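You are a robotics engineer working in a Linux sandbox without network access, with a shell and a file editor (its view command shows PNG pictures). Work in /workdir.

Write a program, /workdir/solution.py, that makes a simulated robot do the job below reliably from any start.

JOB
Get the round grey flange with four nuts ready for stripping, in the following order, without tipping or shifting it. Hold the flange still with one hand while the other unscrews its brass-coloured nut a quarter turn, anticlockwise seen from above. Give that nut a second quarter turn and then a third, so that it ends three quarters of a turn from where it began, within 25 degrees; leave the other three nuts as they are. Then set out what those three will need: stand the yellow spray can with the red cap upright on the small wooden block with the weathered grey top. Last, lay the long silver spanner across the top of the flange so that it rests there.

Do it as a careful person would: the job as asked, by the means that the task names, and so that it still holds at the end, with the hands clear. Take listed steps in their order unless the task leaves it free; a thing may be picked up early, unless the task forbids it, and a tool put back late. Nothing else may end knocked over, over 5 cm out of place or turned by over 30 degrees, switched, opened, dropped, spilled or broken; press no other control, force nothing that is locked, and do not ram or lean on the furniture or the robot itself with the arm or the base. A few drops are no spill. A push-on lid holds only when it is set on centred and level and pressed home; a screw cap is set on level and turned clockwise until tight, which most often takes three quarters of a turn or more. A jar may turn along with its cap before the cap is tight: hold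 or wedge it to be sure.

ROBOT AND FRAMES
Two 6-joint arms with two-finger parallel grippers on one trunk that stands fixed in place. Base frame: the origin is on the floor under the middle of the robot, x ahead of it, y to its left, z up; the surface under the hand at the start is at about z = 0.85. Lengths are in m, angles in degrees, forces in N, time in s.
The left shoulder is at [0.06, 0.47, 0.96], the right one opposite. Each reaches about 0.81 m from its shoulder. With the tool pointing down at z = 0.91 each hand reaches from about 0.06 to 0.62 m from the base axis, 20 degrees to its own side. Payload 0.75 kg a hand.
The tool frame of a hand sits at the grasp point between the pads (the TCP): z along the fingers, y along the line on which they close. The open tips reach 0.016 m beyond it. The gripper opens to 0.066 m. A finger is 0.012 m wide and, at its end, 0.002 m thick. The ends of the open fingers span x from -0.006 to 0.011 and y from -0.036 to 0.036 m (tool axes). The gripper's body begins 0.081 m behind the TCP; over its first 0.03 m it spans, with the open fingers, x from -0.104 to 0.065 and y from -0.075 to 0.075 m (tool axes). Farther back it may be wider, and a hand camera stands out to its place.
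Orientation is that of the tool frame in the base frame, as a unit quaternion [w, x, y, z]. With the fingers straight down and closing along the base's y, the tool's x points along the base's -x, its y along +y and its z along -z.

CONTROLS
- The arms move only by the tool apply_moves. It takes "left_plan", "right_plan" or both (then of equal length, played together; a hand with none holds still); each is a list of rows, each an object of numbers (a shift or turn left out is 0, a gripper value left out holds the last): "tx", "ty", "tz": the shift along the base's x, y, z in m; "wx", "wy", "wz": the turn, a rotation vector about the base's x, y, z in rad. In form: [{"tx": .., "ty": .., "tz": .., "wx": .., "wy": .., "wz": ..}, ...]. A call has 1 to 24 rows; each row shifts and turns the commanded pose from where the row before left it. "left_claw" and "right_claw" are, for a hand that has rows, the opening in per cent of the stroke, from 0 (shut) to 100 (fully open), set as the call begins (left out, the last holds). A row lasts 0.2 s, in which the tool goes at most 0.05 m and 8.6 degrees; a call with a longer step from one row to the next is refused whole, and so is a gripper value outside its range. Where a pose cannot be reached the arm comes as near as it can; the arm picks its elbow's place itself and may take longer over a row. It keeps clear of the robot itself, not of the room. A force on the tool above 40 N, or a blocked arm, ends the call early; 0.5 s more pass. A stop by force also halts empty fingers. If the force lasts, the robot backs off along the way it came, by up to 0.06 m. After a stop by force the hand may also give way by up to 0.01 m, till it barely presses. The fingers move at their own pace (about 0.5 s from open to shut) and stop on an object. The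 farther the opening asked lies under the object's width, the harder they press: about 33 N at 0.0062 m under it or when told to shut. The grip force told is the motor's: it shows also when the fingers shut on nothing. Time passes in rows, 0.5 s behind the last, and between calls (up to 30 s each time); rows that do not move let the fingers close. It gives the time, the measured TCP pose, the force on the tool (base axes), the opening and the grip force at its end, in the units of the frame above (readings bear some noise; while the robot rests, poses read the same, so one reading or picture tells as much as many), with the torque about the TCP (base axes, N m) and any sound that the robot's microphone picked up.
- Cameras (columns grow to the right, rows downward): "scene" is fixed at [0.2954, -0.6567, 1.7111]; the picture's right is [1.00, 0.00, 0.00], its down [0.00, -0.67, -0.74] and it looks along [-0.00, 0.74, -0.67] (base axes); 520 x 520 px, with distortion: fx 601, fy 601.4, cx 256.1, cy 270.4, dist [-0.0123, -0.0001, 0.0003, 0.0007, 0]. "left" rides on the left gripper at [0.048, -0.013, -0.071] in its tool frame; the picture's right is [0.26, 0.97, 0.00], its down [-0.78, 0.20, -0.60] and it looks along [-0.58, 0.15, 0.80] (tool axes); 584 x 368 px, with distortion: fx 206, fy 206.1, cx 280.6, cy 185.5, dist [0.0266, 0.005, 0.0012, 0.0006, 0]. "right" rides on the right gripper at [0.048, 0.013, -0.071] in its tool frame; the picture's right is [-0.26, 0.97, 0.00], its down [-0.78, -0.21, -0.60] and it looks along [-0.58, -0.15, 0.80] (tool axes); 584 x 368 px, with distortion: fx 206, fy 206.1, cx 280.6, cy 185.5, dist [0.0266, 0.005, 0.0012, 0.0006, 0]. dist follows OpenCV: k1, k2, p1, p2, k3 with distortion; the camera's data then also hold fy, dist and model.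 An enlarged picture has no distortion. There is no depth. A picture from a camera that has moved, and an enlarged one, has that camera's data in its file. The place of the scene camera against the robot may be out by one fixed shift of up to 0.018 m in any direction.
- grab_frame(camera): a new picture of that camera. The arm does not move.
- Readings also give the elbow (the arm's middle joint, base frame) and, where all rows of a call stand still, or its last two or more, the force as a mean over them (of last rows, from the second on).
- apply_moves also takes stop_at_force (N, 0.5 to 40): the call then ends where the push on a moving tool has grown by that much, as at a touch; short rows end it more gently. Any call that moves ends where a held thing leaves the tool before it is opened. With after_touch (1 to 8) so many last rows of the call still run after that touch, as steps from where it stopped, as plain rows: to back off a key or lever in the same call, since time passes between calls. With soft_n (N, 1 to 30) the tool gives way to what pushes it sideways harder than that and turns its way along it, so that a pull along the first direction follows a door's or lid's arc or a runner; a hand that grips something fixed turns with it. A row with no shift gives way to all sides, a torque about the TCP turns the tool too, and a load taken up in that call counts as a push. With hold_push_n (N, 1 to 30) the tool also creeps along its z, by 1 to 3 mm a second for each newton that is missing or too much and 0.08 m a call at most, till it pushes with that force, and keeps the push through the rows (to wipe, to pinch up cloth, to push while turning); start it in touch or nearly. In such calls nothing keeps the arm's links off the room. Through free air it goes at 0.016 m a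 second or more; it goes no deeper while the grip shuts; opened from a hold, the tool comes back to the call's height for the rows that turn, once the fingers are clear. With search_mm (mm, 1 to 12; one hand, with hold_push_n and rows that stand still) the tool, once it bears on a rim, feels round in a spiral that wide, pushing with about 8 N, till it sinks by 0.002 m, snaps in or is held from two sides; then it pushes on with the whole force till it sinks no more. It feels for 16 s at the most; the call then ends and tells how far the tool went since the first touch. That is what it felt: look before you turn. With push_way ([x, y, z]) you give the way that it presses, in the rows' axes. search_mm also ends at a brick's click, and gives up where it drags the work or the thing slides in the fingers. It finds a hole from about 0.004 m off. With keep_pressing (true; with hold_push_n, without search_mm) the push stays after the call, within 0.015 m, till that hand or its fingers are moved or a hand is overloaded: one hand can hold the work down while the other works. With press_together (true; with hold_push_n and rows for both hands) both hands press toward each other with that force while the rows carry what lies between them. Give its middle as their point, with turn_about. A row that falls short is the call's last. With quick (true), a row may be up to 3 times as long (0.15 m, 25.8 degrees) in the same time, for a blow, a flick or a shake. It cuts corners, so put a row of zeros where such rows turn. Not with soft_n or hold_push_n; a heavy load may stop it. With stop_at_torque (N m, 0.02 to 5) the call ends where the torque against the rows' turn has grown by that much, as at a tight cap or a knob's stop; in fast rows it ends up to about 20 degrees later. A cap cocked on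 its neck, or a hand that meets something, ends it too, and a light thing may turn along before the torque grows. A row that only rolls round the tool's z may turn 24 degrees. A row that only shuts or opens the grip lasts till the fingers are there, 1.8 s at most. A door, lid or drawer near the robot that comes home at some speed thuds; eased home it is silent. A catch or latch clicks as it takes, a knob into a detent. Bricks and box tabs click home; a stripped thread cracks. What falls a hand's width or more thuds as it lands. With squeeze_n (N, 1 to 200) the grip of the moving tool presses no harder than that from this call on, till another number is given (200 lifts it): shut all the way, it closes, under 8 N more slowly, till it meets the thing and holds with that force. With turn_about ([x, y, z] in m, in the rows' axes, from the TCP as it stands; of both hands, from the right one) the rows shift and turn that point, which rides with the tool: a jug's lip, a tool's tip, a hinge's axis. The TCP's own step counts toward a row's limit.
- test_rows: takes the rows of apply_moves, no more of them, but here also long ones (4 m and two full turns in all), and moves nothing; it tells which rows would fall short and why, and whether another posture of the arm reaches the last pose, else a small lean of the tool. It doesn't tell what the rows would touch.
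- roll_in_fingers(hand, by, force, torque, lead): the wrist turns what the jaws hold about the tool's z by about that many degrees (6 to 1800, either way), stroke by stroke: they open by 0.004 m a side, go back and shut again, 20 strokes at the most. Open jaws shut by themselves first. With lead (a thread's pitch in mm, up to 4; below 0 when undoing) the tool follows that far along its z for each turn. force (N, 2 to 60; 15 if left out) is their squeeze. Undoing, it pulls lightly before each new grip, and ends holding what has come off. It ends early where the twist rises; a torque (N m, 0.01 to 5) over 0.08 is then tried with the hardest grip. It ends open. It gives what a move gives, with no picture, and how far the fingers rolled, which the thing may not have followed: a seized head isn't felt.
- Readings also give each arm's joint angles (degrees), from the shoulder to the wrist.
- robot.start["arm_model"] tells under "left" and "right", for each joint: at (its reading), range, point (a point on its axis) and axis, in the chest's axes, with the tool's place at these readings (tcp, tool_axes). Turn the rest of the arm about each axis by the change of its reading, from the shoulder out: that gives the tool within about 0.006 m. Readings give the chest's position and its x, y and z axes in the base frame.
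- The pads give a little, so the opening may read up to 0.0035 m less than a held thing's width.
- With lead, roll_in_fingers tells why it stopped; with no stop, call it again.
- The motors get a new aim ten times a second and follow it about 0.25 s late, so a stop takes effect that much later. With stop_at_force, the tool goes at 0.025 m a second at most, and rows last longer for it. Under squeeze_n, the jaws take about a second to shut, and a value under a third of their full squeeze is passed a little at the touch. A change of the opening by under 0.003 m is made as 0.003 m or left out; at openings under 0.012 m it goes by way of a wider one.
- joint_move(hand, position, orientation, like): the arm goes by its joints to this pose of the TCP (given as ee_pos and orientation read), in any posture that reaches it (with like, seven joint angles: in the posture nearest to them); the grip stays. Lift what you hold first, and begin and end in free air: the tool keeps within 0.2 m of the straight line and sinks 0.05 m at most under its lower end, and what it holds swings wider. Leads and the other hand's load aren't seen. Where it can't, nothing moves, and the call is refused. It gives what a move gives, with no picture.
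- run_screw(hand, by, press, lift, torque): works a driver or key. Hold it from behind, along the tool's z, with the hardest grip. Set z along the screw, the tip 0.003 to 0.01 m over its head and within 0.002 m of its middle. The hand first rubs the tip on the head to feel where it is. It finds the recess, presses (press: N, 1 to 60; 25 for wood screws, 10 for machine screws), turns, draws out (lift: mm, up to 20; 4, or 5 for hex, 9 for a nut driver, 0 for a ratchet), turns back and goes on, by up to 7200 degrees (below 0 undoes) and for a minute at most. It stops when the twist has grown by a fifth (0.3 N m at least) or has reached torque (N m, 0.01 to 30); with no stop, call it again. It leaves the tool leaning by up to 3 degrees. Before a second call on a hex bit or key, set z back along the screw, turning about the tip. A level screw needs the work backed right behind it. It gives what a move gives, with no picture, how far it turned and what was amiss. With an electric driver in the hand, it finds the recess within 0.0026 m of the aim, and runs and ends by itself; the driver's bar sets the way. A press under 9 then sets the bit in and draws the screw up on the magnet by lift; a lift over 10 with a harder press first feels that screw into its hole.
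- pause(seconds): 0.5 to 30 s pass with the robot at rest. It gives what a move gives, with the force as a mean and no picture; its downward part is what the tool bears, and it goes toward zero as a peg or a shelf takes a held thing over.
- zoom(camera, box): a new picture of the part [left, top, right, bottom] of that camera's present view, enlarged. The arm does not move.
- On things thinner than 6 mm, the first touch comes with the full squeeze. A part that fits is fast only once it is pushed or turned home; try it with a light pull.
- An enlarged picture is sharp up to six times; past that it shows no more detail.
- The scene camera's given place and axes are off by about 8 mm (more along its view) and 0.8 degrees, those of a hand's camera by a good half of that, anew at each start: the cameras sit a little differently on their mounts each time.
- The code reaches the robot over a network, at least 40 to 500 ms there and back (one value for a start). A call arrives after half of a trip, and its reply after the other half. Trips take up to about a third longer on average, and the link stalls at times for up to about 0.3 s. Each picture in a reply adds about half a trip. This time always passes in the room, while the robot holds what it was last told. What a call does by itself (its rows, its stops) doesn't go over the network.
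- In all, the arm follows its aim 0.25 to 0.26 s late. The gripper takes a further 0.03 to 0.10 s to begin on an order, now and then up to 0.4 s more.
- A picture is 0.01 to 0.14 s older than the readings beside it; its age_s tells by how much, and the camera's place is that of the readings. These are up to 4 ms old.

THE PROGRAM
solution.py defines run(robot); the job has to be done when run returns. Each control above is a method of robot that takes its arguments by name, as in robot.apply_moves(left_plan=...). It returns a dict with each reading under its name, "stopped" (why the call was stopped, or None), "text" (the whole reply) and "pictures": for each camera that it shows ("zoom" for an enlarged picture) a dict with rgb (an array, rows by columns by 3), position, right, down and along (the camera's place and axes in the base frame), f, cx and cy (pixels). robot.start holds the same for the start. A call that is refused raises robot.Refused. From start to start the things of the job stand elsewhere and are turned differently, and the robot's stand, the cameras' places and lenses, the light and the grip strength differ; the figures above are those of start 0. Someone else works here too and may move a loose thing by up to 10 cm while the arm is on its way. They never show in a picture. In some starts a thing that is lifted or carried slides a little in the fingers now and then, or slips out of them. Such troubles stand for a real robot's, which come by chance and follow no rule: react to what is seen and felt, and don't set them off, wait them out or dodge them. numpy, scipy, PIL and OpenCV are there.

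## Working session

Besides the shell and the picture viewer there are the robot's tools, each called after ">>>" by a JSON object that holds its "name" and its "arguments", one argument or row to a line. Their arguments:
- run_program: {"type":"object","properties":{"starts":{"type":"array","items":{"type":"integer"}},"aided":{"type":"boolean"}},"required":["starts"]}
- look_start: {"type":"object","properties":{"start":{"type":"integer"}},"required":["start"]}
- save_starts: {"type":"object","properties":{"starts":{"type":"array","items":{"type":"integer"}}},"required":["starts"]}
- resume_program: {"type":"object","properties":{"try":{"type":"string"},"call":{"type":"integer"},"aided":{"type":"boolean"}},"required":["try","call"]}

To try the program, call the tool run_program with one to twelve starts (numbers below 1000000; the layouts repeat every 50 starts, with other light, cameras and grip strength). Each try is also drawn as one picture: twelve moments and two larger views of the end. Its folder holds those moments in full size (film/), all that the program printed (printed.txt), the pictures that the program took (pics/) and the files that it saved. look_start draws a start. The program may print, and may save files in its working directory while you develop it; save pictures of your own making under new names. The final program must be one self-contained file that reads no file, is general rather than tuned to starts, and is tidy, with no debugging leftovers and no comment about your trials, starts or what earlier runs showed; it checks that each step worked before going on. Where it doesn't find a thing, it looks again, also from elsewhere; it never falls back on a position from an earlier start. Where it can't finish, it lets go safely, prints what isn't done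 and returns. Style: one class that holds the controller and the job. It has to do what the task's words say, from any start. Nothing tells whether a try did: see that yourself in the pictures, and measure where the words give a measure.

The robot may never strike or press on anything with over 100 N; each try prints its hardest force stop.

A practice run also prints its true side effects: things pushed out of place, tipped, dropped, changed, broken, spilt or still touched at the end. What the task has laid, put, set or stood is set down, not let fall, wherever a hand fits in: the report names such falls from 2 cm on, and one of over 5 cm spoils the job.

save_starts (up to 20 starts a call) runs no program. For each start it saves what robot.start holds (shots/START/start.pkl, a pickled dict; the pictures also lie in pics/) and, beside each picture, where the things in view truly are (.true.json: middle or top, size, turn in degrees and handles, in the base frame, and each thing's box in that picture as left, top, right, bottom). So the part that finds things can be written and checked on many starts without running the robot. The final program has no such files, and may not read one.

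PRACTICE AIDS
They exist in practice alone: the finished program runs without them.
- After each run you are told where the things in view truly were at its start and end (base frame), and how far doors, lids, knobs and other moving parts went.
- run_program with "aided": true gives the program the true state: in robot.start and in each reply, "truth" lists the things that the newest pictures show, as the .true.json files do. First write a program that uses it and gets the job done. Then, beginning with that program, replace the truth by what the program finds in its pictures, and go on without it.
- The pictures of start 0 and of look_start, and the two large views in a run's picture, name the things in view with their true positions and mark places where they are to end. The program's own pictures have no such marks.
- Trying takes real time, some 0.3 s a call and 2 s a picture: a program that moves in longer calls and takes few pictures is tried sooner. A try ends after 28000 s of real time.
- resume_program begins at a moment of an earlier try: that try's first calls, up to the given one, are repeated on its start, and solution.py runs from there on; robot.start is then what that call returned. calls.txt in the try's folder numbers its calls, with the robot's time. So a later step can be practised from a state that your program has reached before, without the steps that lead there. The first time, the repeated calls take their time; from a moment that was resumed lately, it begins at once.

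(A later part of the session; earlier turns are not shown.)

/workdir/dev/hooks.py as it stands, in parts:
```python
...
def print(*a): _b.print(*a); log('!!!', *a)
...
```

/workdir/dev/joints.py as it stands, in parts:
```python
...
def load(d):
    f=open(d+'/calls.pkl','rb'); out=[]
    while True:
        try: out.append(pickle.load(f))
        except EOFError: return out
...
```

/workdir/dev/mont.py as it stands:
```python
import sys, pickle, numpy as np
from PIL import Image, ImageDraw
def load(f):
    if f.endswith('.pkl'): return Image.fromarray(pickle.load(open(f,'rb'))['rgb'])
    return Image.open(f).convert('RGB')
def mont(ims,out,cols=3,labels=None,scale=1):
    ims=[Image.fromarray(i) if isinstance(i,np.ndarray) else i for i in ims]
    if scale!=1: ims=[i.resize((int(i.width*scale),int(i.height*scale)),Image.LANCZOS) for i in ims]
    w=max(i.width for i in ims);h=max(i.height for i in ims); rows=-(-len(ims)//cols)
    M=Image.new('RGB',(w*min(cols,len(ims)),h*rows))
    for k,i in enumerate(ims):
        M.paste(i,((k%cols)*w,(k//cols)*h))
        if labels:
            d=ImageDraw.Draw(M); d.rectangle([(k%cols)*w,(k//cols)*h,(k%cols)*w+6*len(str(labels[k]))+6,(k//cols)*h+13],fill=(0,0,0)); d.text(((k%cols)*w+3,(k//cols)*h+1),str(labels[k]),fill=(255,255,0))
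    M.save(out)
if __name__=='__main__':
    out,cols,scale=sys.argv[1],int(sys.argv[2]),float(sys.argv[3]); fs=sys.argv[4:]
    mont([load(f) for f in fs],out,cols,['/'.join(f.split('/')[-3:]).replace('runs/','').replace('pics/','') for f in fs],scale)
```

```bash
cd /workdir; sed -n 1,320p src/f_job.py
```

```text
# ------------------------------------------------------ the controller and job

ROW_KEYS = ("tx", "ty", "tz", "wx", "wy", "wz")
STILL = np.zeros(6)
OTHER = dict(left="right", right="left")
THINGS = ("flange", "can", "block", "spanner", "beam")
ATTEMPTS, HOLD_FORCE, LONGEST_STROKE = 5, 8, 33.0

# What a hand holds: the thing, its pose in the tool frame, and the hand's pose when it took it.
Load = namedtuple("Load", "name pose source")


def require(condition, trouble):
    if not condition:
        raise RuntimeError(trouble)


class FlangeJob:
    """Drives the robot through the job. A step that goes wrong raises RuntimeError and is begun afresh."""

    def __init__(self, robot):
        self.robot, self.state = robot, robot.start
        self.start_poses = {hand: self.reading(hand) for hand in HANDS}
        self.aimed_axes = {hand: self.reading(hand)[1] for hand in HANDS}
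        self.skew = {hand: np.eye(3) for hand in HANDS}
        self.rise = {hand: 0.0 for hand in HANDS}
        self.camera_error = {camera: np.zeros(3) for camera in (*HANDS, "scene")}
        self.load = {hand: None for hand in HANDS}
        self.layout, self.overviews = {}, []
        self.turned, self.corner, self.unseen_stroke = 0.0, None, 0.0

    # Readings and their corrections

    def reading(self, hand):
        axes = Rotation.from_quat(np.roll(self.state[hand + "_orientation"], -1)).as_matrix()
        return np.array(self.state[hand + "_ee_pos"]), axes

    def skew_at(self, hand, position):
        """The turn from the hand's read axes to its true ones; it goes round with the arm."""
        frame = turn(UP, azimuth(hand, position))
        return frame @ self.skew[hand] @ frame.T

    def as_read(self, hand, pose):
        return pose[0] - self.rise[hand] * UP, self.skew_at(hand, pose[0]).T @ pose[1]

    def pose(self, hand):
        position, axes = self.reading(hand)
        return position + self.rise[hand] * UP, self.skew_at(hand, position) @ axes

    def opening(self, hand):
        return self.state[hand + "_finger_gap"]

    def level(self, hand, seen, yaw=None):
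        """Correct the hand's readings so that a thing it saw stands on the bench, with this yaw if given."""
        tcp = self.pose(hand)[0]
        fix = Rotation.from_rotvec(swing_between(seen[1][:, 2], UP)).as_matrix()
        if yaw is not None:
            fix = turn(UP, yaw - heading(fix @ seen[1][:, 0])) @ fix
        frame = turn(UP, azimuth(hand, tcp))
        origin = tcp + fix @ (seen[0] - tcp)
        self.skew[hand] = frame.T @ fix @ frame @ self.skew[hand]
        self.rise[hand] += BENCH_Z - origin[2]
        return on_bench(origin[0], origin[1], heading(fix @ seen[1][:, 0]))

    def shift_layout(self, shift):
        self.layout = {name: shifted(pose, shift) for name, pose in self.layout.items()}
        self.camera_error["scene"] += shift

    # Moving

    def send(self, hand, steps, **options):
        """Run steps (a shift and a rotation vector each) as rows. Returns why the robot stopped, or None."""
        for first in range(0, len(steps), 24):
            batch = steps[first:first + 24]
            for step in batch:
                self.aimed_axes[hand] = Rotation.from_rotvec(step[3:]).as_matrix() @ self.aimed_axes[hand]
            rows = [dict(zip(ROW_KEYS, step.tolist())) for step in batch]
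            self.state = self.robot.apply_moves(**{hand + "_plan": rows}, **options)
            if self.state["stopped"] or "out of reach" in self.state["text"]:
                self.aimed_axes[hand] = self.reading(hand)[1]
                return self.state["stopped"] or "out of reach"
        return None

    def follow(self, hand, poses, stride):
        """Move from where the hand is through poses; the rows get shorter near full stretch."""
        steps, last = [], (self.reading(hand)[0], self.aimed_axes[hand])
        for pose in poses:
            target = self.as_read(hand, pose)
            change = np.r_[target[0] - last[0], rotvec(target[1] @ last[1].T)]
            length = min(stride, max(0.008, 0.4 * reach_slack(hand, target)))
            count = int(max(np.linalg.norm(change[:3]) / length, np.degrees(np.linalg.norm(change[3:])) / 6.5)) + 1
            steps += [change / count] * count
            last = target
        return self.send(hand, steps + [STILL])

    def settle(self, hand, pose, level=0.002, upright=0.004, tries=10):
        """Close in on a pose nearby, from above where it lies lower. Tells whether the soft joints got there."""
        for attempt in range(tries + 1):
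            now = self.pose(hand)
            error = pose[0] - now[0]
            askew = np.degrees(np.linalg.norm(rotvec(self.as_read(hand, pose)[1] @ self.aimed_axes[hand].T)))
            there = np.hypot(*error[:2]) < level and abs(error[2]) < upright and askew < 1.5
            if there or attempt == tries:
                return there
            self.follow(hand, [shifted(pose, 0.35 * max(-error[2] - upright, 0) * UP)], 0.012)

    def lift(self, hand, by, way=UP):
        """Draw the hand away by at least most of this distance, however hard it was pressing."""
        start = self.pose(hand)
        for _ in range(5):
            if (self.pose(hand)[0] - start[0]) @ way > 0.7 * by:
                break
            self.follow(hand, [within_reach(hand, shifted(start, by * way), 0.006)], 0.012)

    def travel(self, hand, pose, lowest=0.0):
        """Go to a pose in free air, over the things that are in the way."""
        load = self.load[hand]
        room = dict(without(self.layout, load and load.name), hand=self.pose(OTHER[hand]))
        points = load and place(load.pose, LOAD_POINTS[load.name])
        for stride in (0.02 if load else 0.035, 0.015, 0.008):
            if not self.follow(hand, route(room, hand, self.pose(hand), pose, self.opening(hand), points, lowest), stride):
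                return
        raise RuntimeError(f"the {hand} arm was stopped on its way")

    def park(self, hand):
        pose = SHOULDER[hand] + 0.26 * bearing(-20) + 0.20 * UP, tool_axes(-20, 80)
        if np.linalg.norm(pose[0] - self.pose(hand)[0]) > 0.05:
            self.travel(hand, pose)

    def grip(self, hand, gap):
        self.send(hand, [STILL], **{hand + "_claw": 100 * gap / FULL_GAP})

    def roll(self, hand, degrees):
        """Turn the wrist alone, anticlockwise seen from behind the hand."""
        count = int(abs(degrees) / 7) + 1
        step = np.r_[0, 0, 0, -np.radians(degrees) / count * self.aimed_axes[hand][:, 2]]
        self.send(hand, [step] * count + [STILL])

    def push_down(self, hand, force, inward=0.0, **options):
        """Sink until the hand bears on something with this force, slanting toward the shoulder if asked."""
        way = -UP - inward * bearing(azimuth(hand, self.pose(hand)[0]))
        for _ in range(4):
            before = self.pose(hand)[0][2]
            self.send(hand, [STILL] * 10, hold_push_n=force, push_way=(way / np.linalg.norm(way)).tolist(), **options)
            if before - self.pose(hand)[0][2] < 0.002:
                break

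    # Looking

    def view(self, camera):
        return self.view_of(camera, self.robot.grab_frame(camera=camera)["pictures"][camera])

    def placed(self, camera, picture, taken_at=None):
        """A picture with its camera's place corrected, and carried along if the hand has moved since."""
        if camera == "scene":
            return dict(picture, position=picture["position"] + self.camera_error[camera])
        then, now = taken_at or self.reading(camera), self.pose(camera)
        position = place(now, local(then, picture["position"]) + self.camera_error[camera])
        return dict(picture, position=position, **{a: now[1] @ then[1].T @ picture[a] for a in ("right", "down", "along")})

    def view_of(self, camera, picture):
        sides = () if camera == "scene" else (1, -1)
        fingers = [place(self.pose(camera), finger_corners(side, self.opening(camera))) for side in sides]
        return masked(make_view(self.placed(camera, picture)), fingers, 0.7)

    def close_up(self, camera, point, radius):
        """An enlarged picture of what lies within a radius of a point."""
        whole = self.placed(camera, self.robot.start["pictures"][camera], self.start_poses.get(camera))
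        height, width = whole["rgb"].shape[:2]
        depth = max((point - whole["position"]) @ whole["along"], 0.03)
        half = np.clip(radius * whole["f"] / depth, 16, height / 2)
        u, v = np.clip(project(whole, point), half, [width - half, height - half])
        box = [int(u - half), int(v - half), int(u + half), int(v + half)]
        return self.view_of(camera, self.robot.zoom(camera=camera, box=box)["pictures"]["zoom"])

    def calibrate(self, hand, view):
        """Find the camera's true place on the hand from where the open fingers show."""
        pose, gap = self.pose(hand), self.opening(hand)
        bare = dict(view, clear=np.ones_like(view["clear"]))
        fits = [fit(bare, lambda eye: fingers_outline(gap), shifted(pose, pose[1] @ [x, y, 0]), [0.006] * 3 + [0.02] * 3, 0.005)
                for x, y in product((-0.004, 0.004), repeat=2)]
        seen, support, _ = max(fits, key=lambda result: result[1])
        if support > 0.7:
            self.camera_error[hand] = self.camera_error[hand] - local(pose, seen[0])
        return support > 0.7

    def look_from(self, hand, point, back, height, pitch):
        """Bring a hand's camera to bear on a point of the bench."""
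        yaw = azimuth(hand, point)
        back = min(back, level_distance(point, SHOULDER[hand]) - 0.2)
        pose = on_bench(*point[:2])[0] - back * bearing(yaw) + height * UP, tool_axes(yaw, pitch)
        while hand_clearance(self.layout, hand, within_reach(hand, pose, 0.04), FULL_GAP) < 0.04 and pose[0][2] < 1.2:
            pose = shifted(pose, 0.02 * UP)
        self.travel(hand, within_reach(hand, pose, 0.04))

    def survey(self, *names):
        """Find things in the scene camera's picture. Returns the names of those that don't show."""
        view, missing = self.view("scene"), []
        for name in names:
            seen = seek(view, self.layout, name, (0.45, 0.0), 0.62, 0.8)
            if seen is None:
                missing.append(name)
                continue
            if name == "flange":
                near = self.close_up("scene", place(seen, [0, 0, 0.02]), 0.11)
                seen = face_brass(near, fit(near, flange_outline, seen, [0.03, 0.03, 0.03, 0.8, 0.8, 0.01], 0.003)[0])[0]
                seen = through_nut(seen, fit_nut(near, seen))
                self.camera_error["scene"][2] += BENCH_Z - seen[0][2]
                view = dict(view, position=view["position"] + (BENCH_Z - seen[0][2]) * UP)
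            self.layout[name] = at_rest(name, seen)
        self.overviews.append(view)
        return missing

    def find(self, *names):
        """Find things with the scene camera, else with the arms out of its way, else from the hands."""
        missing = self.survey(*names)
        if missing:
            for hand in HANDS:
                self.park(hand)
            missing = self.survey(*missing)
        for hand, y in (("left", 0.35), ("left", 0.05), ("right", -0.35), ("right", -0.05)):
            if missing:
                self.look_from(hand, np.array([0.45, y]), 0.15, 0.30, 70)
                missing = [name for name in missing if not self.sight(hand, name, (0.45, y), 0.35)]
                self.park(hand)
        require(set(missing) <= {"beam"}, f"cannot find the {' or the '.join(missing)}")

    def sight(self, camera, name, near=None, reach=0.14):
        """Look for a thing near a point, or near its last place, and enter it in the layout. Tells whether it shows."""
        near = self.layout[name][0] if near is None else near
        view = self.close_up(camera, near + TOP[name] / 2 * UP, 0.18) if camera == "scene" else self.view(camera)
        seen = seek(view, self.layout, name, near, reach, 0.8 if camera == "scene" else 2)
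        if seen is not None:
            self.layout[name] = at_rest(name, face_brass(view, seen)[0] if name == "flange" else seen)
            self.overviews.append(view)
        return seen is not None

    def sight_flange(self, hand, slant):
        """The flange and its brass nut as a hand sees them, near where the layout has them."""
        view, known = self.view(hand), self.layout["flange"]
        seen = locate(view, "flange", [(known[0], 0.06)], slant)
        require(seen is not None, "the flange is not where it was")
        faced, clearness = face_brass(view, seen)
        if clearness < 0.3:
            faced = seen[0], seen[1] @ turn(UP, yaw_of(known) - yaw_of(seen))
        require(abs(wrap(yaw_of(faced) - yaw_of(known))) < 12, "the flange has been turned")
        nut = fit_nut(self.close_up(hand, place(faced, [BOLT_R, 0, BRASS_TOP]), 0.03), faced)
        return through_nut(faced, nut), nut

    def take_bearings(self, hand):
        """Bring a hand's readings and the layout into agreement by a look at the flange."""
        known = self.layout["flange"]
        shift = self.level(hand, self.sight_flange(hand, 4)[0], yaw_of(known))[0] - known[0]
        require(np.linalg.norm(shift) < 0.045, "the flange has been moved")
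        self.shift_layout(shift)

    # The nut

    def plan_hands(self):
        """Plan both hands' places on the flange; the can is set aside if it leaves the right arm no way."""
        def room_by_can(plan):
            return hand_clearance(dict(can=self.layout["can"]), "right", compose(self.layout["flange"], plan[1]), 0.0)

        free = plan_hold(without(self.layout, "can"))
        if room_by_can(free) < 0.05:
            self.look_at_can()
        if room_by_can(free) > 0.025:
            return free
        cramped = plan_hold(self.layout)
        if cramped[0] < free[0] + 0.3 and room_by_can(cramped) > 0.022:
            return cramped
        spot = plan_aside(self.layout, compose(self.layout["flange"], free[1]), self.overviews)
        require(spot is not None, "there is no place to set the can aside")
        self.set_can_aside(spot)
        return free

    def hold_flange(self, hold):
        """Press the right hand's fingertips on the flange at this pose in its frame."""
        self.grip("right", 0.0)
        self.travel("right", within_reach("right", shifted(compose(self.layout["flange"], hold), 0.065 * UP), 0.008))
        for height in (0.05, 0.025):
            self.settle("right", shifted(compose(self.layout["flange"], hold), height * UP), 0.004, 0.008, 4)
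            known = self.layout["flange"]
            seen, support, _ = fit(self.view("right"), flange_outline, known, [0.012, 0.012, 0.008, 2, 2, 0.01], 0.008)
            if height > 0.03:
                require(support > 0.45, "the flange is not under the right hand")
            if support > 0.45:
                self.shift_layout(self.level("right", seen)[0] - known[0])
        target = compose(self.layout["flange"], hold)
        self.settle("right", shifted(target, 0.015 * UP), 0.003, 0.008, 5)
        self.push_down("right", HOLD_FORCE, 0.2, keep_pressing=True)
        miss = self.pose("right")[0] - target[0]
        require(abs(miss[2]) < 0.006 and np.hypot(*miss[:2]) < 0.015, "the right hand missed the flange's top")

    def count_turn(self, nut):
        """Add up the nut's turn from where its corners point; they repeat every 60 degrees."""
        pose, support = nut
        require(support > 0.55, "the brass nut does not show clearly")
        corner = yaw_of(pose) - yaw_of(self.layout["flange"])
        if self.corner is not None:
            self.turned += self.unseen_stroke / 2 + wrap(corner - self.corner - self.unseen_stroke / 2, 60)
        self.corner, self.unseen_stroke = corner, 0.0

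    def check_nut_from_above(self):
        seen, (nut, support) = self.sight_flange("left", 2)
        self.layout["flange"] = self.level("left", seen, yaw_of(self.layout["flange"]))
        self.count_turn((compose(self.layout["flange"], relative(seen, nut)), support))

    def check_nut_between_fingers(self):
        """Measure the nut from close by. Tells whether it showed well enough."""
        flange = self.layout["flange"]
        nut, support = fit_nut(self.close_up("left", place(flange, [BOLT_R, 0, BRASS_TOP]), 0.025), flange)
        if support > 0.7:
            self.layout["flange"] = shifted(flange, (nut[0] - place(flange, [BOLT_R, 0, 0])) * [1, 1, 0])
            self.count_turn((nut, support))
        return support > 0.7

    def stroke(self, lean, first, most):
```

```bash
cd /workdir; sed -n 320,600p src/f_job.py; cat dev/hooks.py dev/mk.py dev/full.py dev/sec.sh
```

```text
    def stroke(self, lean, first, most):
        """Take the nut by two flats and turn it by at most this much, within the wrist's free sector."""
        def flats():
            return first + (self.corner + yaw_of(self.layout["flange"]) - first + 3) % 60 - 3

        def at_nut(yaw):
            return nut_pose(self.layout["flange"], yaw, lean)

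        now, yaw = self.pose("left"), flats()
        if np.linalg.norm(now[0] - at_nut(yaw)[0]) > 0.012 or abs(wrap(yaw_of(now) - yaw_of(at_nut(yaw)))) > 10:
            self.rise_off_nut()
            self.settle("left", backed(at_nut(yaw), NUT_HOVER), 0.004, 0.008, 4)
            self.check_nut_from_above()
            yaw += wrap(flats() - yaw, 60)
            self.settle("left", backed(at_nut(yaw), NUT_HOVER - 0.008), 0.003, 0.009, 4)
            self.settle("left", at_nut(yaw), 0.002, 0.0033)
            self.check_nut_between_fingers()
        if not self.settle("left", at_nut(yaw), 0.003, 0.0033):
            return
        self.grip("left", 0.0)
        if abs(self.opening("left") - NUT_FLATS) < 0.0035:
            self.unseen_stroke = min(most, LONGEST_STROKE, first + STROKE_ROOM - 3 - yaw)
            self.roll("left", self.unseen_stroke)
        self.grip("left", NUT_GAP)
        if not self.check_nut_between_fingers():
            self.rise_off_nut()
            self.check_nut_from_above()

    def rise_off_nut(self):
        now = self.pose("left")
        missing = BENCH_Z + STUD_TOP + TIP_Z + 0.014 - now[0][2]
        if missing > 0:
            self.lift("left", missing + 0.003, -now[1][:, 2])

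    def turn_nut(self):
        self.find(*THINGS)
        self.park("right")
        self.look_from("left", self.layout["flange"][0], 0.07, 0.17, 78)
        self.survey(*THINGS)
        self.take_bearings("left")
        self.overviews.append(self.view("left"))
        self.park("left")
        self.look_from("right", self.layout["flange"][0], 0.13, 0.17, 60)
        self.take_bearings("right")
        _, hold, lean, first = self.plan_hands()
        self.hold_flange(hold)
        pressing = self.pose("right")[0]
        self.grip("left", NUT_GAP)
        above = backed(nut_pose(self.layout["flange"], first + STROKE_ROOM / 3, lean), 0.10)
        self.travel("left", within_reach("left", above))
        self.check_nut_from_above()
        for goal in (90, 180, 270):
            for _ in range(12):
                if self.turned > goal - 4:
                    break
                require(np.linalg.norm(self.pose("right")[0] - pressing) < 0.008, "the right hand has lost its hold")
                self.stroke(lean, first, goal - self.turned)
            require(abs(self.turned - goal) < 12 or goal < min(self.turned, 270), "the nut does not follow the fingers")
        self.rise_off_nut()
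        self.settle("left", within_reach("left", above), 0.01, 0.02, 3)
        self.check_nut_from_above()
        require(abs(self.turned - 270) < 15, "the nut is not at three quarters of a turn")

    # Carrying

    def take(self, hand, name, pose):
        """Shut the fingers on a thing that has this pose."""
        self.grip(hand, 0.0)
        self.load[hand] = Load(name, relative(self.pose(hand), pose), self.pose(hand))
        require(self.holds(hand), f"the fingers missed the {name}")

    def holds(self, hand):
        if self.load[hand]:
            width = dict(can=2 * CAP_R, spanner=SPANNER_W)[self.load[hand].name]
            if abs(self.opening(hand) - width + 0.001) > 0.0045:
                self.load[hand] = None
        return self.load[hand] is not None

    def check_load(self, hand):
        name = self.load[hand].name
        require(self.holds(hand), f"the {name} slipped out")

    def carried(self, hand):
        return compose(self.pose(hand), self.load[hand].pose)

    def bringing(self, hand, pose):
        """The hand's pose that gives what it holds this pose."""
        return compose(pose, relative(self.load[hand].pose, (np.zeros(3), np.eye(3))))

    def put_down(self, hand):
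        """Lower what the hand holds until it is borne, let go and draw the fingers clear."""
        name = self.load[hand].name
        self.push_down(hand, 2)
        self.layout[name] = at_rest(name, self.carried(hand))
        self.load[hand] = None
        self.grip(hand, FULL_GAP if name == "can" else SPANNER_GAP - 0.008)
        self.lift(hand, 0.09, -self.pose(hand)[1][:, 2])

    def put_back(self, hand):
        """Return what the hand holds to where it came from."""
        above = shifted(self.load[hand].source, 0.025 * UP)
        self.lift(hand, 0.02)
        self.travel(hand, above)
        self.settle(hand, above, 0.004, 0.008, 3)
        if self.holds(hand):
            self.put_down(hand)

    # The can

    def look_at_can(self):
        self.look_from("right", self.layout["can"][0], 0.09, self.layout["can"][0][2] - BENCH_Z + 0.30, 70)
        require(self.sight("right", "can"), "the can is not where it was")

    def pick_can(self, destination):
        """Take the can by its cap, steeply but so that the arm reaches the destination too."""
        self.grip("right", FULL_GAP)
        self.look_at_can()
        feet = self.layout["can"][0], destination + 0.03 * UP
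        pitch = next((p for p in (55, 45, 35) if min(reach_slack("right", cap_pose(foot, p)) for foot in feet) > 0.045), 25)
        self.travel("right", backed(cap_pose(feet[0], pitch), 0.085))
        self.settle("right", backed(cap_pose(feet[0], pitch), 0.07), 0.004, 0.008, 4)
        seen = locate(self.view("right"), "can", [(feet[0], 0.03)], 2)
        require(seen is not None, "the can is not before the fingers")
        foot = place(seen, [0, 0, CAP_GRIP_Z]) - CAP_GRIP_Z * UP
        for back in (0.05, 0.0):
            there = self.settle("right", backed(cap_pose(foot, pitch), back), 0.003, 0.006, 6)
        require(there, "the right hand does not get round the can's cap")
        self.take("right", "can", (foot, turn(UP, azimuth("right", foot))))

    def carry_can(self, foot):
        """Lift the can and bring its foot here, upright."""
        pose = self.bringing("right", (foot, turn(UP, azimuth("right", foot))))
        require(reach_slack("right", pose) > 0.01, "the can's place is out of reach")
        self.settle("right", shifted(self.pose("right"), (foot - self.carried("right")[0]) * UP), 0.008, 0.008, 5)
        self.check_load("right")
        self.travel("right", pose)
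        self.settle("right", pose, 0.004, 0.008, 3)
        self.check_load("right")

    def set_can_aside(self, spot):
        self.pick_can(spot)
        self.carry_can(spot + 0.03 * UP)
        self.put_down("right")
        self.look_at_can()

    def sight_can_over_block(self, touching):
        """The carried can as the scene camera sees it, and the way from its foot to the middle of the block's top."""
        foot = self.carried("right")[0]
        view = self.close_up("scene", foot + 0.08 * UP, 0.17)
        can = locate(view, "can", [(foot, 0.05)], 3)
        self.check_load("right")
        require(can is not None, "the carried can does not show")
        self.layout["can"] = can
        block = seek(view, self.layout, "block", self.layout["block"][0], 0.14, 0.8)
        require(block is not None, "the block does not show")
        self.layout["block"], top = at_rest("block", block), block[0] + BLOCK[2] * UP
        if touching and abs(top[2] - can[0][2]) < 0.02:
            ray = can[0] - view["position"]
            can = shifted(can, ray * (top[2] - can[0][2]) / ray[2])
        return can, top - can[0]

    def can_is_set(self):
        self.find("can", "block")
        self.sight("scene", "can")
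        along, across, height = np.abs(local(self.layout["block"], self.layout["can"][0]))
        return along < 0.05 and across < 0.02 and height > 0.02

    def stand_can(self):
        if self.can_is_set():
            return
        self.pick_can(self.layout["block"][0] + BLOCK[2] * UP)
        self.carry_can(self.layout["block"][0] + (BLOCK[2] + 0.025) * UP)
        touching = False
        for attempt in range(8):
            can, way = self.sight_can_over_block(touching)
            if touching and np.linalg.norm(way) < 0.007 + 0.001 * attempt and tilt_of(can) < 5:
                break
            upright = nudged(can, np.r_[way + 0.018 * UP, swing_between(can[1][:, 2], UP)])
            pose = compose(upright, relative(can, self.pose("right")))
            if touching:
                self.lift("right", 0.015)
            self.settle("right", pose, 0.003, 0.006, 5)
            touching = np.hypot(*way[:2]) < 0.02
            if touching:
                self.push_down("right", 2)
        else:
            raise RuntimeError("the can does not get onto the block")
        self.put_down("right")
        self.withdraw()
        require(self.can_is_set(), "the can is not on the block")

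    # The spanner

    def pick_spanner(self):
        """Take the spanner by its middle."""
        self.grip("left", FULL_GAP)
        self.look_from("left", self.layout["spanner"][0], 0.06, 0.20, 80)
        require(self.sight("left", "spanner"), "the spanner is not where it was")
        grip = plan_spanner_grip(self.layout, self.overviews)
        self.travel("left", shifted(compose(self.layout["spanner"], grip), 0.10 * UP))
        for height in (0.09, 0.04):
            self.settle("left", shifted(compose(self.layout["spanner"], grip), height * UP), 0.004, 0.01, 3)
            seen, support, _ = fit(self.view("left"), spanner_outline, self.layout["spanner"], [0.01, 0.01, 0.005, 0.5, 1, 4], 0.007)
            require(support > 0.4, "the spanner is not under the fingers")
            self.layout["spanner"] = at_rest("spanner", seen)
        self.grip("left", SPANNER_GAP)
        target = compose(self.layout["spanner"], grip)
        self.settle("left", shifted(target, 0.015 * UP), 0.003, 0.007, 5)
        self.push_down("left", 2)
        self.take("left", "spanner", compose(self.pose("left"), relative(grip, (np.zeros(3), np.eye(3)))))
        self.lift("left", 0.05)
        self.check_load("left")
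        return grip

    def spanner_is_laid(self):
        self.find("flange", "spanner")
        self.sight("scene", "spanner")
        along, across, height = np.abs(local(self.layout["spanner"], self.layout["flange"][0]))
        return along < 0.04 and across < 0.022 and height > 0.02

    def lay_spanner(self):
        if self.spanner_is_laid():
            return
        grip = self.pick_spanner()
        laid = plan_lay(self.layout, self.overviews, grip)[1]
        across = relative(self.layout["flange"], laid)
        self.travel("left", within_reach("left", shifted(compose(laid, grip), 0.085 * UP)), BENCH_Z + 0.13)
        for height in (0.06, 0.015):
            self.check_load("left")
            self.layout["flange"] = self.level("left", self.sight_flange("left", 2)[0])
            laid = compose(self.layout["flange"], across)
            self.settle("left", shifted(compose(laid, grip), height * UP), 0.003, 0.007, 5)
        self.check_load("left")
        self.put_down("left")
        self.withdraw()
        require(self.spanner_is_laid(), "the spanner is not across the flange")

    # The job

    def withdraw(self):
        """Put back what is held, free the fingers and park both hands."""
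        for hand in HANDS:
            if self.holds(hand):
                self.put_back(hand)
            if hand == "left" and self.opening(hand) < NUT_GAP - 0.005:
                self.grip(hand, NUT_GAP)
            if self.pose(hand)[0][2] < BENCH_Z + 0.11:
                self.lift(hand, 0.08, -self.pose(hand)[1][:, 2] if hand == "left" else UP)
            self.park(hand)
            if self.opening(hand) < FULL_GAP - 0.003:
                self.grip(hand, FULL_GAP)

    def attempt(self, step):
        """Run a step until it has worked and the hands are clear. Tells whether it did."""
        for count in range(ATTEMPTS):
            try:
                if count:
                    self.withdraw()
                step()
                self.withdraw()
                return True
            except (RuntimeError, self.robot.Refused) as trouble:
                print(f"Trouble: {trouble}.")
        return False

    def run(self):
        for hand in HANDS:
            self.calibrate(hand, self.view_of(hand, self.robot.start["pictures"][hand]))
        steps = [(self.turn_nut, "turning the brass nut"), (self.stand_can, "standing the can on the block"),
                 (self.lay_spanner, "laying the spanner across the flange")]
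        for index, (step, _) in enumerate(steps):
            if not self.attempt(step):
                self.attempt(self.withdraw)
                print("Not done: " + ", ".join(what for _, what in steps[index:]) + ".")
                return
        print(f"Done: the nut is turned by {self.turned:.0f} degrees, the can and the spanner are set out.")


def run(robot):
    FlangeJob(robot).run()


# ---- development hooks
import builtins as _b, pickle as _pk, time as _time
np.set_printoptions(precision=4, suppress=True, linewidth=200)
_LOG = open('log.txt', 'w')
_CALLS = open('calls.pkl', 'wb')
def log(*a): _b.print(*a, file=_LOG, flush=True)
def mm(v, d=1): return '[' + ' '.join(f'{x * 1000:.{d}f}' for x in v) + ']'
def ls(v, d=0): return '[' + ' '.join(f'{x:.{d}f}' for x in v) + ']'
class Proxy:
    def __init__(s, robot): s._r = robot; s.start = robot.start; s.Refused = robot.Refused; s.n = 0; s.job = None; s.truth = {}; s.note(robot.start); s.last = robot.start
    def note(s, r):
        for t in r.get('truth') or []: s.truth[t['name']] = t
    def __getattr__(s, name):
        def call(**kw):
            r = getattr(s._r, name)(**kw); s.n += 1; s.note(r)
            _pk.dump((s.n, name, kw, {k: v for k, v in r.items() if k not in ('pictures', 'truth')}), _CALLS); _CALLS.flush()
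            if 'left_ee_pos' in r and s.job:
                for h in [h for h in HANDS if h + '_plan' in kw] or HANDS:
                    rows = kw.get(h + '_plan', []); d = np.sum([[q[k] for k in ROW_KEYS] for q in rows] + [STILL], axis=0)
                    p = np.array(r[h + '_ee_pos']); R = Rotation.from_quat(np.roll(r[h + '_orientation'], -1)).as_matrix(); o = 'left' if h == 'right' else 'right'
                    log(f"#{s.n} t{r['t']:.0f} {h[0].upper()}{len(rows)}", *[f'{k}={round(v, 1) if isinstance(v, float) else v}' for k, v in kw.items() if not k.endswith(('_plan', '_way'))], mm(p), 'cmd', mm(d[:3]), f'{np.degrees(np.linalg.norm(d[3:])):.0f}d', 'err', mm(p - s.last[h + '_ee_pos'] - d[:3]),
                        'rot', f"{np.degrees(np.linalg.norm(rotvec(R @ s.job.aimed_axes[h].T))):.1f}", 'F', ls(r[h + '_force']), 'gap', round(r[h + '_finger_gap'] * 1000, 1), f"{r[h + '_gripper_force']:.0f}N", 'o', mm([r[o + '_ee_pos'][2]]), f"{r[o + '_force'][2]:.0f}", r['stopped'] or '')
                extra = [l for l in r['text'].split('\n') if l.strip() and not l.startswith(('left_', 'right_', 't:', 'chest')) and 'joints allow' not in l]
                if extra: log('   ', ' | '.join(extra)[:400])
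                s.last = r
            elif name == 'test_rows': log('test', r['text'][:300])
            return r
        return call
_view_of = FlangeJob.view_of
def view_of(self, camera, picture):
    v = _view_of(self, camera, picture); n = self.robot.n
    _pk.dump(dict({k: x for k, x in v.items() if k not in ('maps', 'clear')}, clear=v['clear'].astype(np.uint8), layout=dict(self.layout), tools={h: self.pose(h) for h in HANDS}, gaps={h: self.opening(h) for h in HANDS}, truth=dict(self.robot.truth)), open(f'v{n:03d}_{camera}.pkl', 'wb'))
    log(f'  v{n:03d}_{camera}')
    return v
FlangeJob.view_of = view_of
def fmt(x):
    if isinstance(x, tuple) and len(x) == 2 and np.shape(x[1]) == (3, 3): return f'({mm(x[0])} yaw {yaw_of(x):.1f} tilt {tilt_of(x):.1f})'
    if isinstance(x, dict): return '{..}' if 'rgb' in x else '{' + ', '.join(f'{k}: {fmt(v)}' for k, v in x.items()) + '}'
    if isinstance(x, (tuple, list)): return '(' + ', '.join(fmt(y) for y in x[:6]) + ')'
    if isinstance(x, (float, np.floating)): return f'{x:.4g}'
    return str(x)
def trace(owner, name):
    f = owner[name] if isinstance(owner, dict) else getattr(owner, name)
    def g(*a, **k):
        r = f(*a, **k)
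        log('  >', name, fmt([x for x in a if isinstance(x, (str, int, float))]), '->', fmt(r))
        if name == 'level': log('     skew', ls(np.degrees(rotvec(a[0].skew[a[1]])), 1), 'rise', mm([a[0].rise[a[1]]]))
        return r
    owner.__setitem__(name, g) if isinstance(owner, dict) else setattr(owner, name, g)
for _n in list(globals()):
    if _n in ('locate', 'seekx', 'face_brass', 'fit_nut', 'plan_hold', 'plan_aside', 'plan_spanner_grip'): trace(globals(), _n)
for _n in dir(FlangeJob):
    if _n.startswith(('calibrate', 'settle', 'level', 'sight_can')): trace(FlangeJob, _n)
def dev_job(robot):
    p = Proxy(robot); job = FlangeJob(p); p.job = job; return job
def print(*a): _b.print(*a); log('!!!', *a)
_count = FlangeJob.count_turn
def count_turn(self, nut):
    _count(self, nut); t = self.robot.truth.get('brass flange nut', {}).get('now')
    log(f'  = turned {self.turned:.1f} truth', t and round(t - 1080, 1), 'nut in tool', mm(local(self.pose('left'), place(nut[0], [0, 0, BRASS_TOP]))))
FlangeJob.count_turn = count_turn
def announce(name):
    f = getattr(FlangeJob, name)
    def g(*a, **k):
        log('==', name); return f(*a, **k)
    setattr(FlangeJob, name, g)
for _n in ('turn_nut', 'hold_flange', 'stroke', 'pick_can', 'carry_can', 'put_down', 'put_back', 'set_can_aside', 'stand_can', 'pick_spanner', 'lay_spanner', 'withdraw'): announce(_n)
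_fit = fit
import sys as _sys
def fit(*a):
    r = _fit(*a)
    if _sys._getframe(1).f_locals.get('self') is not None and _sys._getframe(1).f_code.co_name not in ('<listcomp>', 'calibrate'): log('  > fit', fmt(r), 'moved', mm(r[0][0] - a[2][0]))
    return r
import sys,glob
src=''.join(open(f).read() for f in sorted(glob.glob('/workdir/src/*.py')))
if sys.argv[1]!='final': src+=open('/workdir/dev/hooks.py').read()+open('/workdir/dev/'+sys.argv[1]).read()
compile(src,'solution.py','exec'); open('/workdir/solution.py','w').write(src)
def run(robot):
    dev_job(robot).run()
#!/bin/bash
# sec.sh run from-pattern lines [skip-pattern]
awk -v p="$2" '$0 ~ p {f=1} f' runs/$1/log.txt | grep -v "${4:-zzzz}" | sed -e 's/ rot [0-9.]* / /; s/ o \[[0-9.]*\] -\?[0-9]* / /; s/ 0d err/ err/; s/\.[0-9]\([] ]\)/\1/g' | cut -c1-170 | head -$3
```

```bash
cd /workdir; dev/sec.sh 012_start7 "== stand_can" 130 "^#"; ls runs/012_start7 | head -80
```

```text
== stand_can
  v160_scene
  > locate (can, 0.8) -> ([408 -230 848] yaw -0 tilt 0.5)
  > locate (block, 0.8) -> ([386 -83 849] yaw 134 tilt 0.1)
  v161_scene
  > locate (can, 0.8) -> ([409 -230 847] yaw -0 tilt 0.7)
== pick_can
  v164_right
  > locate (can, 2) -> ([428 -226 844] yaw 0 tilt 2.3)
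  > settle (right, 0.004, 0.008, 4) -> True
  v167_right
  > locate (can, 2) -> ([426 -231 844] yaw -0 tilt 1.2)
  > settle (right, 0.003, 0.006, 6) -> True
  > settle (right, 0.003, 0.006, 6) -> True
== carry_can
  > settle (right, 0.008, 0.008, 5) -> True
  > settle (right, 0.004, 0.008, 3) -> True
  v176_scene
  > locate (can, 3) -> ([365 -70 903] yaw 0 tilt 0.5)
  > locate (block, 0.8) -> ([386 -82 848] yaw 134 tilt 0.5)
  > sight_can_over_block (False) -> (([365 -70 903] yaw 0 tilt 0.5), [ 0.0203 -0.0118 -0.0152])
  > settle (right, 0.003, 0.006, 5) -> True
  v178_scene
  > locate (can, 3) -> ([381 -82 909] yaw -0 tilt 1.3)
  > locate (block, 0.8) -> ([386 -82 848] yaw 133 tilt 0.2)
  > sight_can_over_block () -> (([381 -82 909] yaw -0 tilt 1.3), [ 0.0055  0.0003 -0.0209])
  > settle (right, 0.003, 0.006, 5) -> True
  v182_scene
  > locate (can, 3) -> ([382 -79 870] yaw -0 tilt 1.8)
  > locate (block, 0.8) -> ([386 -82 848] yaw 133 tilt 0.1)
  > sight_can_over_block () -> (([387 -89 888] yaw -0 tilt 1.8), [-0.0001  0.0073  0.    ])
== put_down
== withdraw
  v187_scene
  > locate (can, 0.8) -> ([375 -68 851] yaw 0 tilt 1.2)
  > locate (block, 0.8) -> ([386 -82 849] yaw 134 tilt 0.1)
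  v188_scene
  > locate (can, 0.8) -> ([377 -71 853] yaw 0 tilt 1.3)
!!! Trouble: the can is not on the block.
== withdraw
== stand_can
  v189_scene
  > locate (can, 0.8) -> ([375 -69 850] yaw 0 tilt 1.3)
  > locate (block, 0.8) -> ([386 -82 849] yaw 134 tilt 0.1)
  v190_scene
  > locate (can, 0.8) -> ([377 -71 853] yaw 0 tilt 1.3)
== pick_can
  v193_right
  > locate (can, 2) -> ([400 -85 884] yaw 0 tilt 2.3)
  > settle (right, 0.004, 0.008, 4) -> True
  v196_right
  > locate (can, 2) -> ([401 -87 883] yaw 0 tilt 1.5)
  > settle (right, 0.003, 0.006, 6) -> True
  > settle (right, 0.003, 0.006, 6) -> True
== carry_can
  > settle (right, 0.008, 0.008, 5) -> True
  > settle (right, 0.004, 0.008, 3) -> True
  v206_scene
  > locate (can, 3) -> ([364 -67 898] yaw -0 tilt 0.8)
  > locate (block, 0.8) -> ([386 -82 848] yaw 134 tilt 0.3)
  > sight_can_over_block (False) -> (([364 -67 898] yaw -0 tilt 0.8), [ 0.022  -0.0148 -0.0104])
  > settle (right, 0.003, 0.006, 5) -> True
  v209_scene
  > locate (can, 3) -> ([379 -85 908] yaw -0 tilt 1.7)
  > locate (block, 0.8) -> ([386 -82 848] yaw 133 tilt 0.2)
  > sight_can_over_block () -> (([379 -85 908] yaw -0 tilt 1.7), [ 0.007   0.0036 -0.0201])
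  > settle (right, 0.003, 0.006, 5) -> True
  v213_scene
  > locate (can, 3) -> ([383 -88 874] yaw -0 tilt 2.3)
  > locate (block, 0.8) -> ([387 -82 848] yaw 133 tilt 0.2)
  > sight_can_over_block () -> (([387 -95 888] yaw -0 tilt 2.3), [-0.0006  0.0132  0.    ])
  > settle (right, 0.003, 0.006, 5) -> True
  v218_scene
  > locate (can, 3) -> ([381 -70 871] yaw -0 tilt 1.2)
  > locate (block, 0.8) -> ([386 -82 848] yaw 133 tilt 0.1)
  > sight_can_over_block () -> (([386 -79 888] yaw -0 tilt 1.2), [ 0.0001 -0.0024  0.    ])
== put_down
== withdraw
  v223_scene
  > locate (can, 0.8) -> ([375 -58 851] yaw 0 tilt 1.3)
  > locate (block, 0.8) -> ([386 -82 849] yaw 133 tilt 0.1)
  v224_scene
  > locate (can, 0.8) -> ([376 -60 853] yaw 0 tilt 1.2)
!!! Trouble: the can is not on the block.
== withdraw
== stand_can
  v225_scene
  > locate (can, 0.8) -> ([375 -58 851] yaw 0 tilt 1.3)
  > locate (block, 0.8) -> ([387 -82 849] yaw 133 tilt 0.1)
  v226_scene
  > locate (can, 0.8) -> ([376 -60 853] yaw 0 tilt 1.2)
== pick_can
  v229_right
  > locate (can, 2) -> ([399 -74 885] yaw 0 tilt 2.3)
  > settle (right, 0.004, 0.008, 4) -> True
  v232_right
  > locate (can, 2) -> ([400 -78 883] yaw 0 tilt 1.3)
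  > settle (right, 0.003, 0.006, 6) -> True
  > settle (right, 0.003, 0.006, 6) -> True
== carry_can
  > settle (right, 0.008, 0.008, 5) -> True
  > settle (right, 0.004, 0.008, 3) -> True
  v242_scene
  > locate (can, 3) -> ([356 -72 898] yaw -0 tilt 2.2)
  > locate (block, 0.8) -> ([386 -83 848] yaw 134 tilt 0.4)
  > sight_can_over_block (False) -> (([356 -72 898] yaw -0 tilt 2.2), [ 0.0303 -0.01   -0.0093])
  > settle (right, 0.003, 0.006, 5) -> True
  v246_scene
  > locate (can, 3) -> ([382 -82 903] yaw -0 tilt 1.5)
  > locate (block, 0.8) -> ([386 -82 848] yaw 133 tilt 0.3)
  > sight_can_over_block () -> (([382 -82 903] yaw -0 tilt 1.5), [ 0.0039  0.     -0.0155])
  > settle (right, 0.003, 0.006, 5) -> True
  v250_scene
  > locate (can, 3) -> ([382 -83 871] yaw -0 tilt 2.0)
  > locate (block, 0.8) -> ([387 -82 848] yaw 133 tilt 0.2)
  > sight_can_over_block () -> (([387 -93 888] yaw -0 tilt 2.0), [-0.0007  0.011   0.    ])
  > settle (right, 0.003, 0.006, 5) -> True
  v255_scene
  > locate (can, 3) -> ([382 -71 873] yaw 0 tilt 1.1)
  > locate (block, 0.8) -> ([386 -82 848] yaw 133 tilt 0.2)
  > sight_can_over_block () -> (([386 -79 888] yaw 0 tilt 1.1), [-0.     -0.0022  0.    ])
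== put_down
== withdraw
  v260_scene
  > locate (can, 0.8) -> ([375 -59 851] yaw 0 tilt 1.2)
  > locate (block, 0.8) -> ([386 -82 849] yaw 133 tilt 0.1)
  v261_scene
  > locate (can, 0.8) -> ([376 -61 853] yaw 0 tilt 1.1)
!!! Trouble: the can is not on the block.
== withdraw
calls.pkl
calls.txt
film
film.png
log.txt
pics
printed.txt
solution.py
v000_left.pkl
v000_right.pkl
v001_scene.pkl
v002_scene.pkl
v005_scene.pkl
v006_scene.pkl
v007_left.pkl
v008_left.pkl
v009_left.pkl
v013_right.pkl
v014_right.pkl
v018_right.pkl
v020_right.pkl
v027_left.pkl
v028_left.pkl
v033_left.pkl
v034_left.pkl
v045_left.pkl
v050_left.pkl
v053_left.pkl
v054_left.pkl
v059_left.pkl
v063_left.pkl
v067_left.pkl
v073_left.pkl
v074_left.pkl
v078_left.pkl
v082_left.pkl
v087_left.pkl
v091_left.pkl
v095_left.pkl
v096_left.pkl
v100_left.pkl
v104_left.pkl
v108_left.pkl
v112_left.pkl
v118_left.pkl
v119_left.pkl
v123_left.pkl
v127_left.pkl
v131_left.pkl
v136_left.pkl
v137_left.pkl
v142_left.pkl
v146_left.pkl
v150_left.pkl
v151_left.pkl
v160_scene.pkl
v161_scene.pkl
v164_right.pkl
v167_right.pkl
v176_scene.pkl
v178_scene.pkl
v182_scene.pkl
v187_scene.pkl
v188_scene.pkl
v189_scene.pkl
v190_scene.pkl
v193_right.pkl
v196_right.pkl
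v206_scene.pkl
v209_scene.pkl
v213_scene.pkl
v218_scene.pkl
v223_scene.pkl
v224_scene.pkl
v225_scene.pkl
v226_scene.pkl
v229_right.pkl
v232_right.pkl
v242_scene.pkl
v246_scene.pkl
```

```bash
cd /workdir; cat dev/t_cv.py; cat dev/lib.py; cat dev/t_truth.py; ls dev
```

```text
from lib import *
import sys
def loadv(f):
    v=pickle.load(open(f,'rb')); v['maps']=colour_maps(v['rgb']); v['clear']=v['clear'].astype(np.float32); return v
if __name__=='__main__':
    ims=[];L=[]
    for f in sys.argv[1:]:
        v=loadv('/workdir/runs/'+f+'.pkl'); im=draw(v,can_outline,v['layout']['can']); 
        if 'block' in v['layout']: draw(v,OUTLINES['block'],v['layout']['block'],im,(0,255,255))
        ims.append(im);L.append(f)
    mont(ims,'/workdir/dev/m.png',3,L)
import sys,types,glob,pickle,json,os
sys.path.insert(0,'/workdir/dev')
from mont import mont
def build(parts=None):
    fs=sorted(glob.glob('/workdir/src/*.py'))
    return ''.join(open(f).read() for f in fs if parts is None or os.path.basename(f)[0] in parts)
S=types.ModuleType('S'); exec(compile(build(),'solution','exec'),S.__dict__)
globals().update({k:v for k,v in S.__dict__.items() if not k.startswith('__')})
np.set_printoptions(precision=4,suppress=True,linewidth=200)
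def qR(q): return Rotation.from_quat([q[1],q[2],q[3],q[0]]).as_matrix()
def draw(view,outline,pose,im=None,col=(255,0,255),k=1):
    if im is None:
        im=view['rgb'].copy()
        if k!=1: im=cv2.resize(im,None,fx=k,fy=k,interpolation=cv2.INTER_CUBIC)
    e=outline(local(pose,view['position']))
    for u in (project(view,place(pose,e[:,:3]))+.5)*k-.5:
        if abs(u).max()<5000: cv2.circle(im,(int(round(u[0]*16)),int(round(u[1]*16))),14,col,-1,cv2.LINE_AA,4)
    return im
TN=dict(flange='bolted pipe flange',can='rust remover',block='weathered block',spanner='bench spanner',beam='pine trial beam')
import sys,glob,pickle,numpy as np
run=sys.argv[1]; names=sys.argv[2:]
last={}
for f in sorted(glob.glob(f'/workdir/runs/{run}/v*.pkl')):
    v=pickle.load(open(f,'rb'))
    for n,t in v['truth'].items():
        if any(k in n for k in names):
            s=[t.get(k) for k in('centre','yaw','tilt','now') if k in t]
            if str(s)!=last.get(n): print(f.split('/')[-1],n,s); last[n]=str(s)
around.sh
base.py
calib.py
cols.py
e1.py
e2.py
e3.py
e4.py
e5.py
e6.py
e7.py
e8.py
full.py
grid.py
hooks.py
joints.py
lay.pkl
layouts.py
lib.py
m.png
m2.png
mk.py
mont.py
rect.py
scenes_0.png
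scenes_12.png
scenes_18.png
scenes_6.png
sec.sh
t_can.py
t_can2.py
t_can3.py
t_cv.py
t_dims.py
t_dims2.py
t_nut.py
t_plan.py
t_plan2.py
t_scene.py
t_scene2.py
t_skew.py
t_tips.py
t_truth.py
topview.py
```

```bash
cd /workdir/dev; python3 t_cv.py 012_start7/v178_scene 012_start7/v182_scene 012_start7/v188_scene; python3 t_truth.py 012_start7 rust weathered | tail -12; python3 -c "
import pickle
v=pickle.load(open('/workdir/runs/012_start7/v188_scene.pkl','rb')); print(v['position'],v['along'],v['f'],v['rgb'].shape)"
```

```text
v250_scene.pkl rust remover [[0.404, -0.104, 1.009], -52.0, 3]
v255_scene.pkl rust remover [[0.402, -0.092, 1.008], -52.0, 2]
v260_scene.pkl rust remover [[0.398, -0.092, 1.008], -53.0, 0]
v279_scene.pkl rust remover [[0.378, -0.092, 1.036], -51.0, 3]
v283_scene.pkl rust remover [[0.404, -0.103, 1.039], -50.0, 2]
v287_scene.pkl rust remover [[0.404, -0.103, 1.009], -51.0, 3]
v292_scene.pkl rust remover [[0.401, -0.091, 1.009], -52.0, 2]
v297_scene.pkl rust remover [[0.402, -0.086, 1.008], -49.0, 0]
v314_scene.pkl rust remover [[0.378, -0.094, 1.037], -46.0, 4]
v318_scene.pkl rust remover [[0.404, -0.106, 1.045], -46.0, 2]
v323_scene.pkl rust remover [[0.402, -0.101, 1.009], -46.0, 3]
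v328_scene.pkl rust remover [[0.396, -0.104, 1.008], -48.0, 0]
[ 0.68705199 -0.67819425  1.92455638] [-0.3371  0.5702 -0.7492] 1690.6 (520, 520, 3)
```

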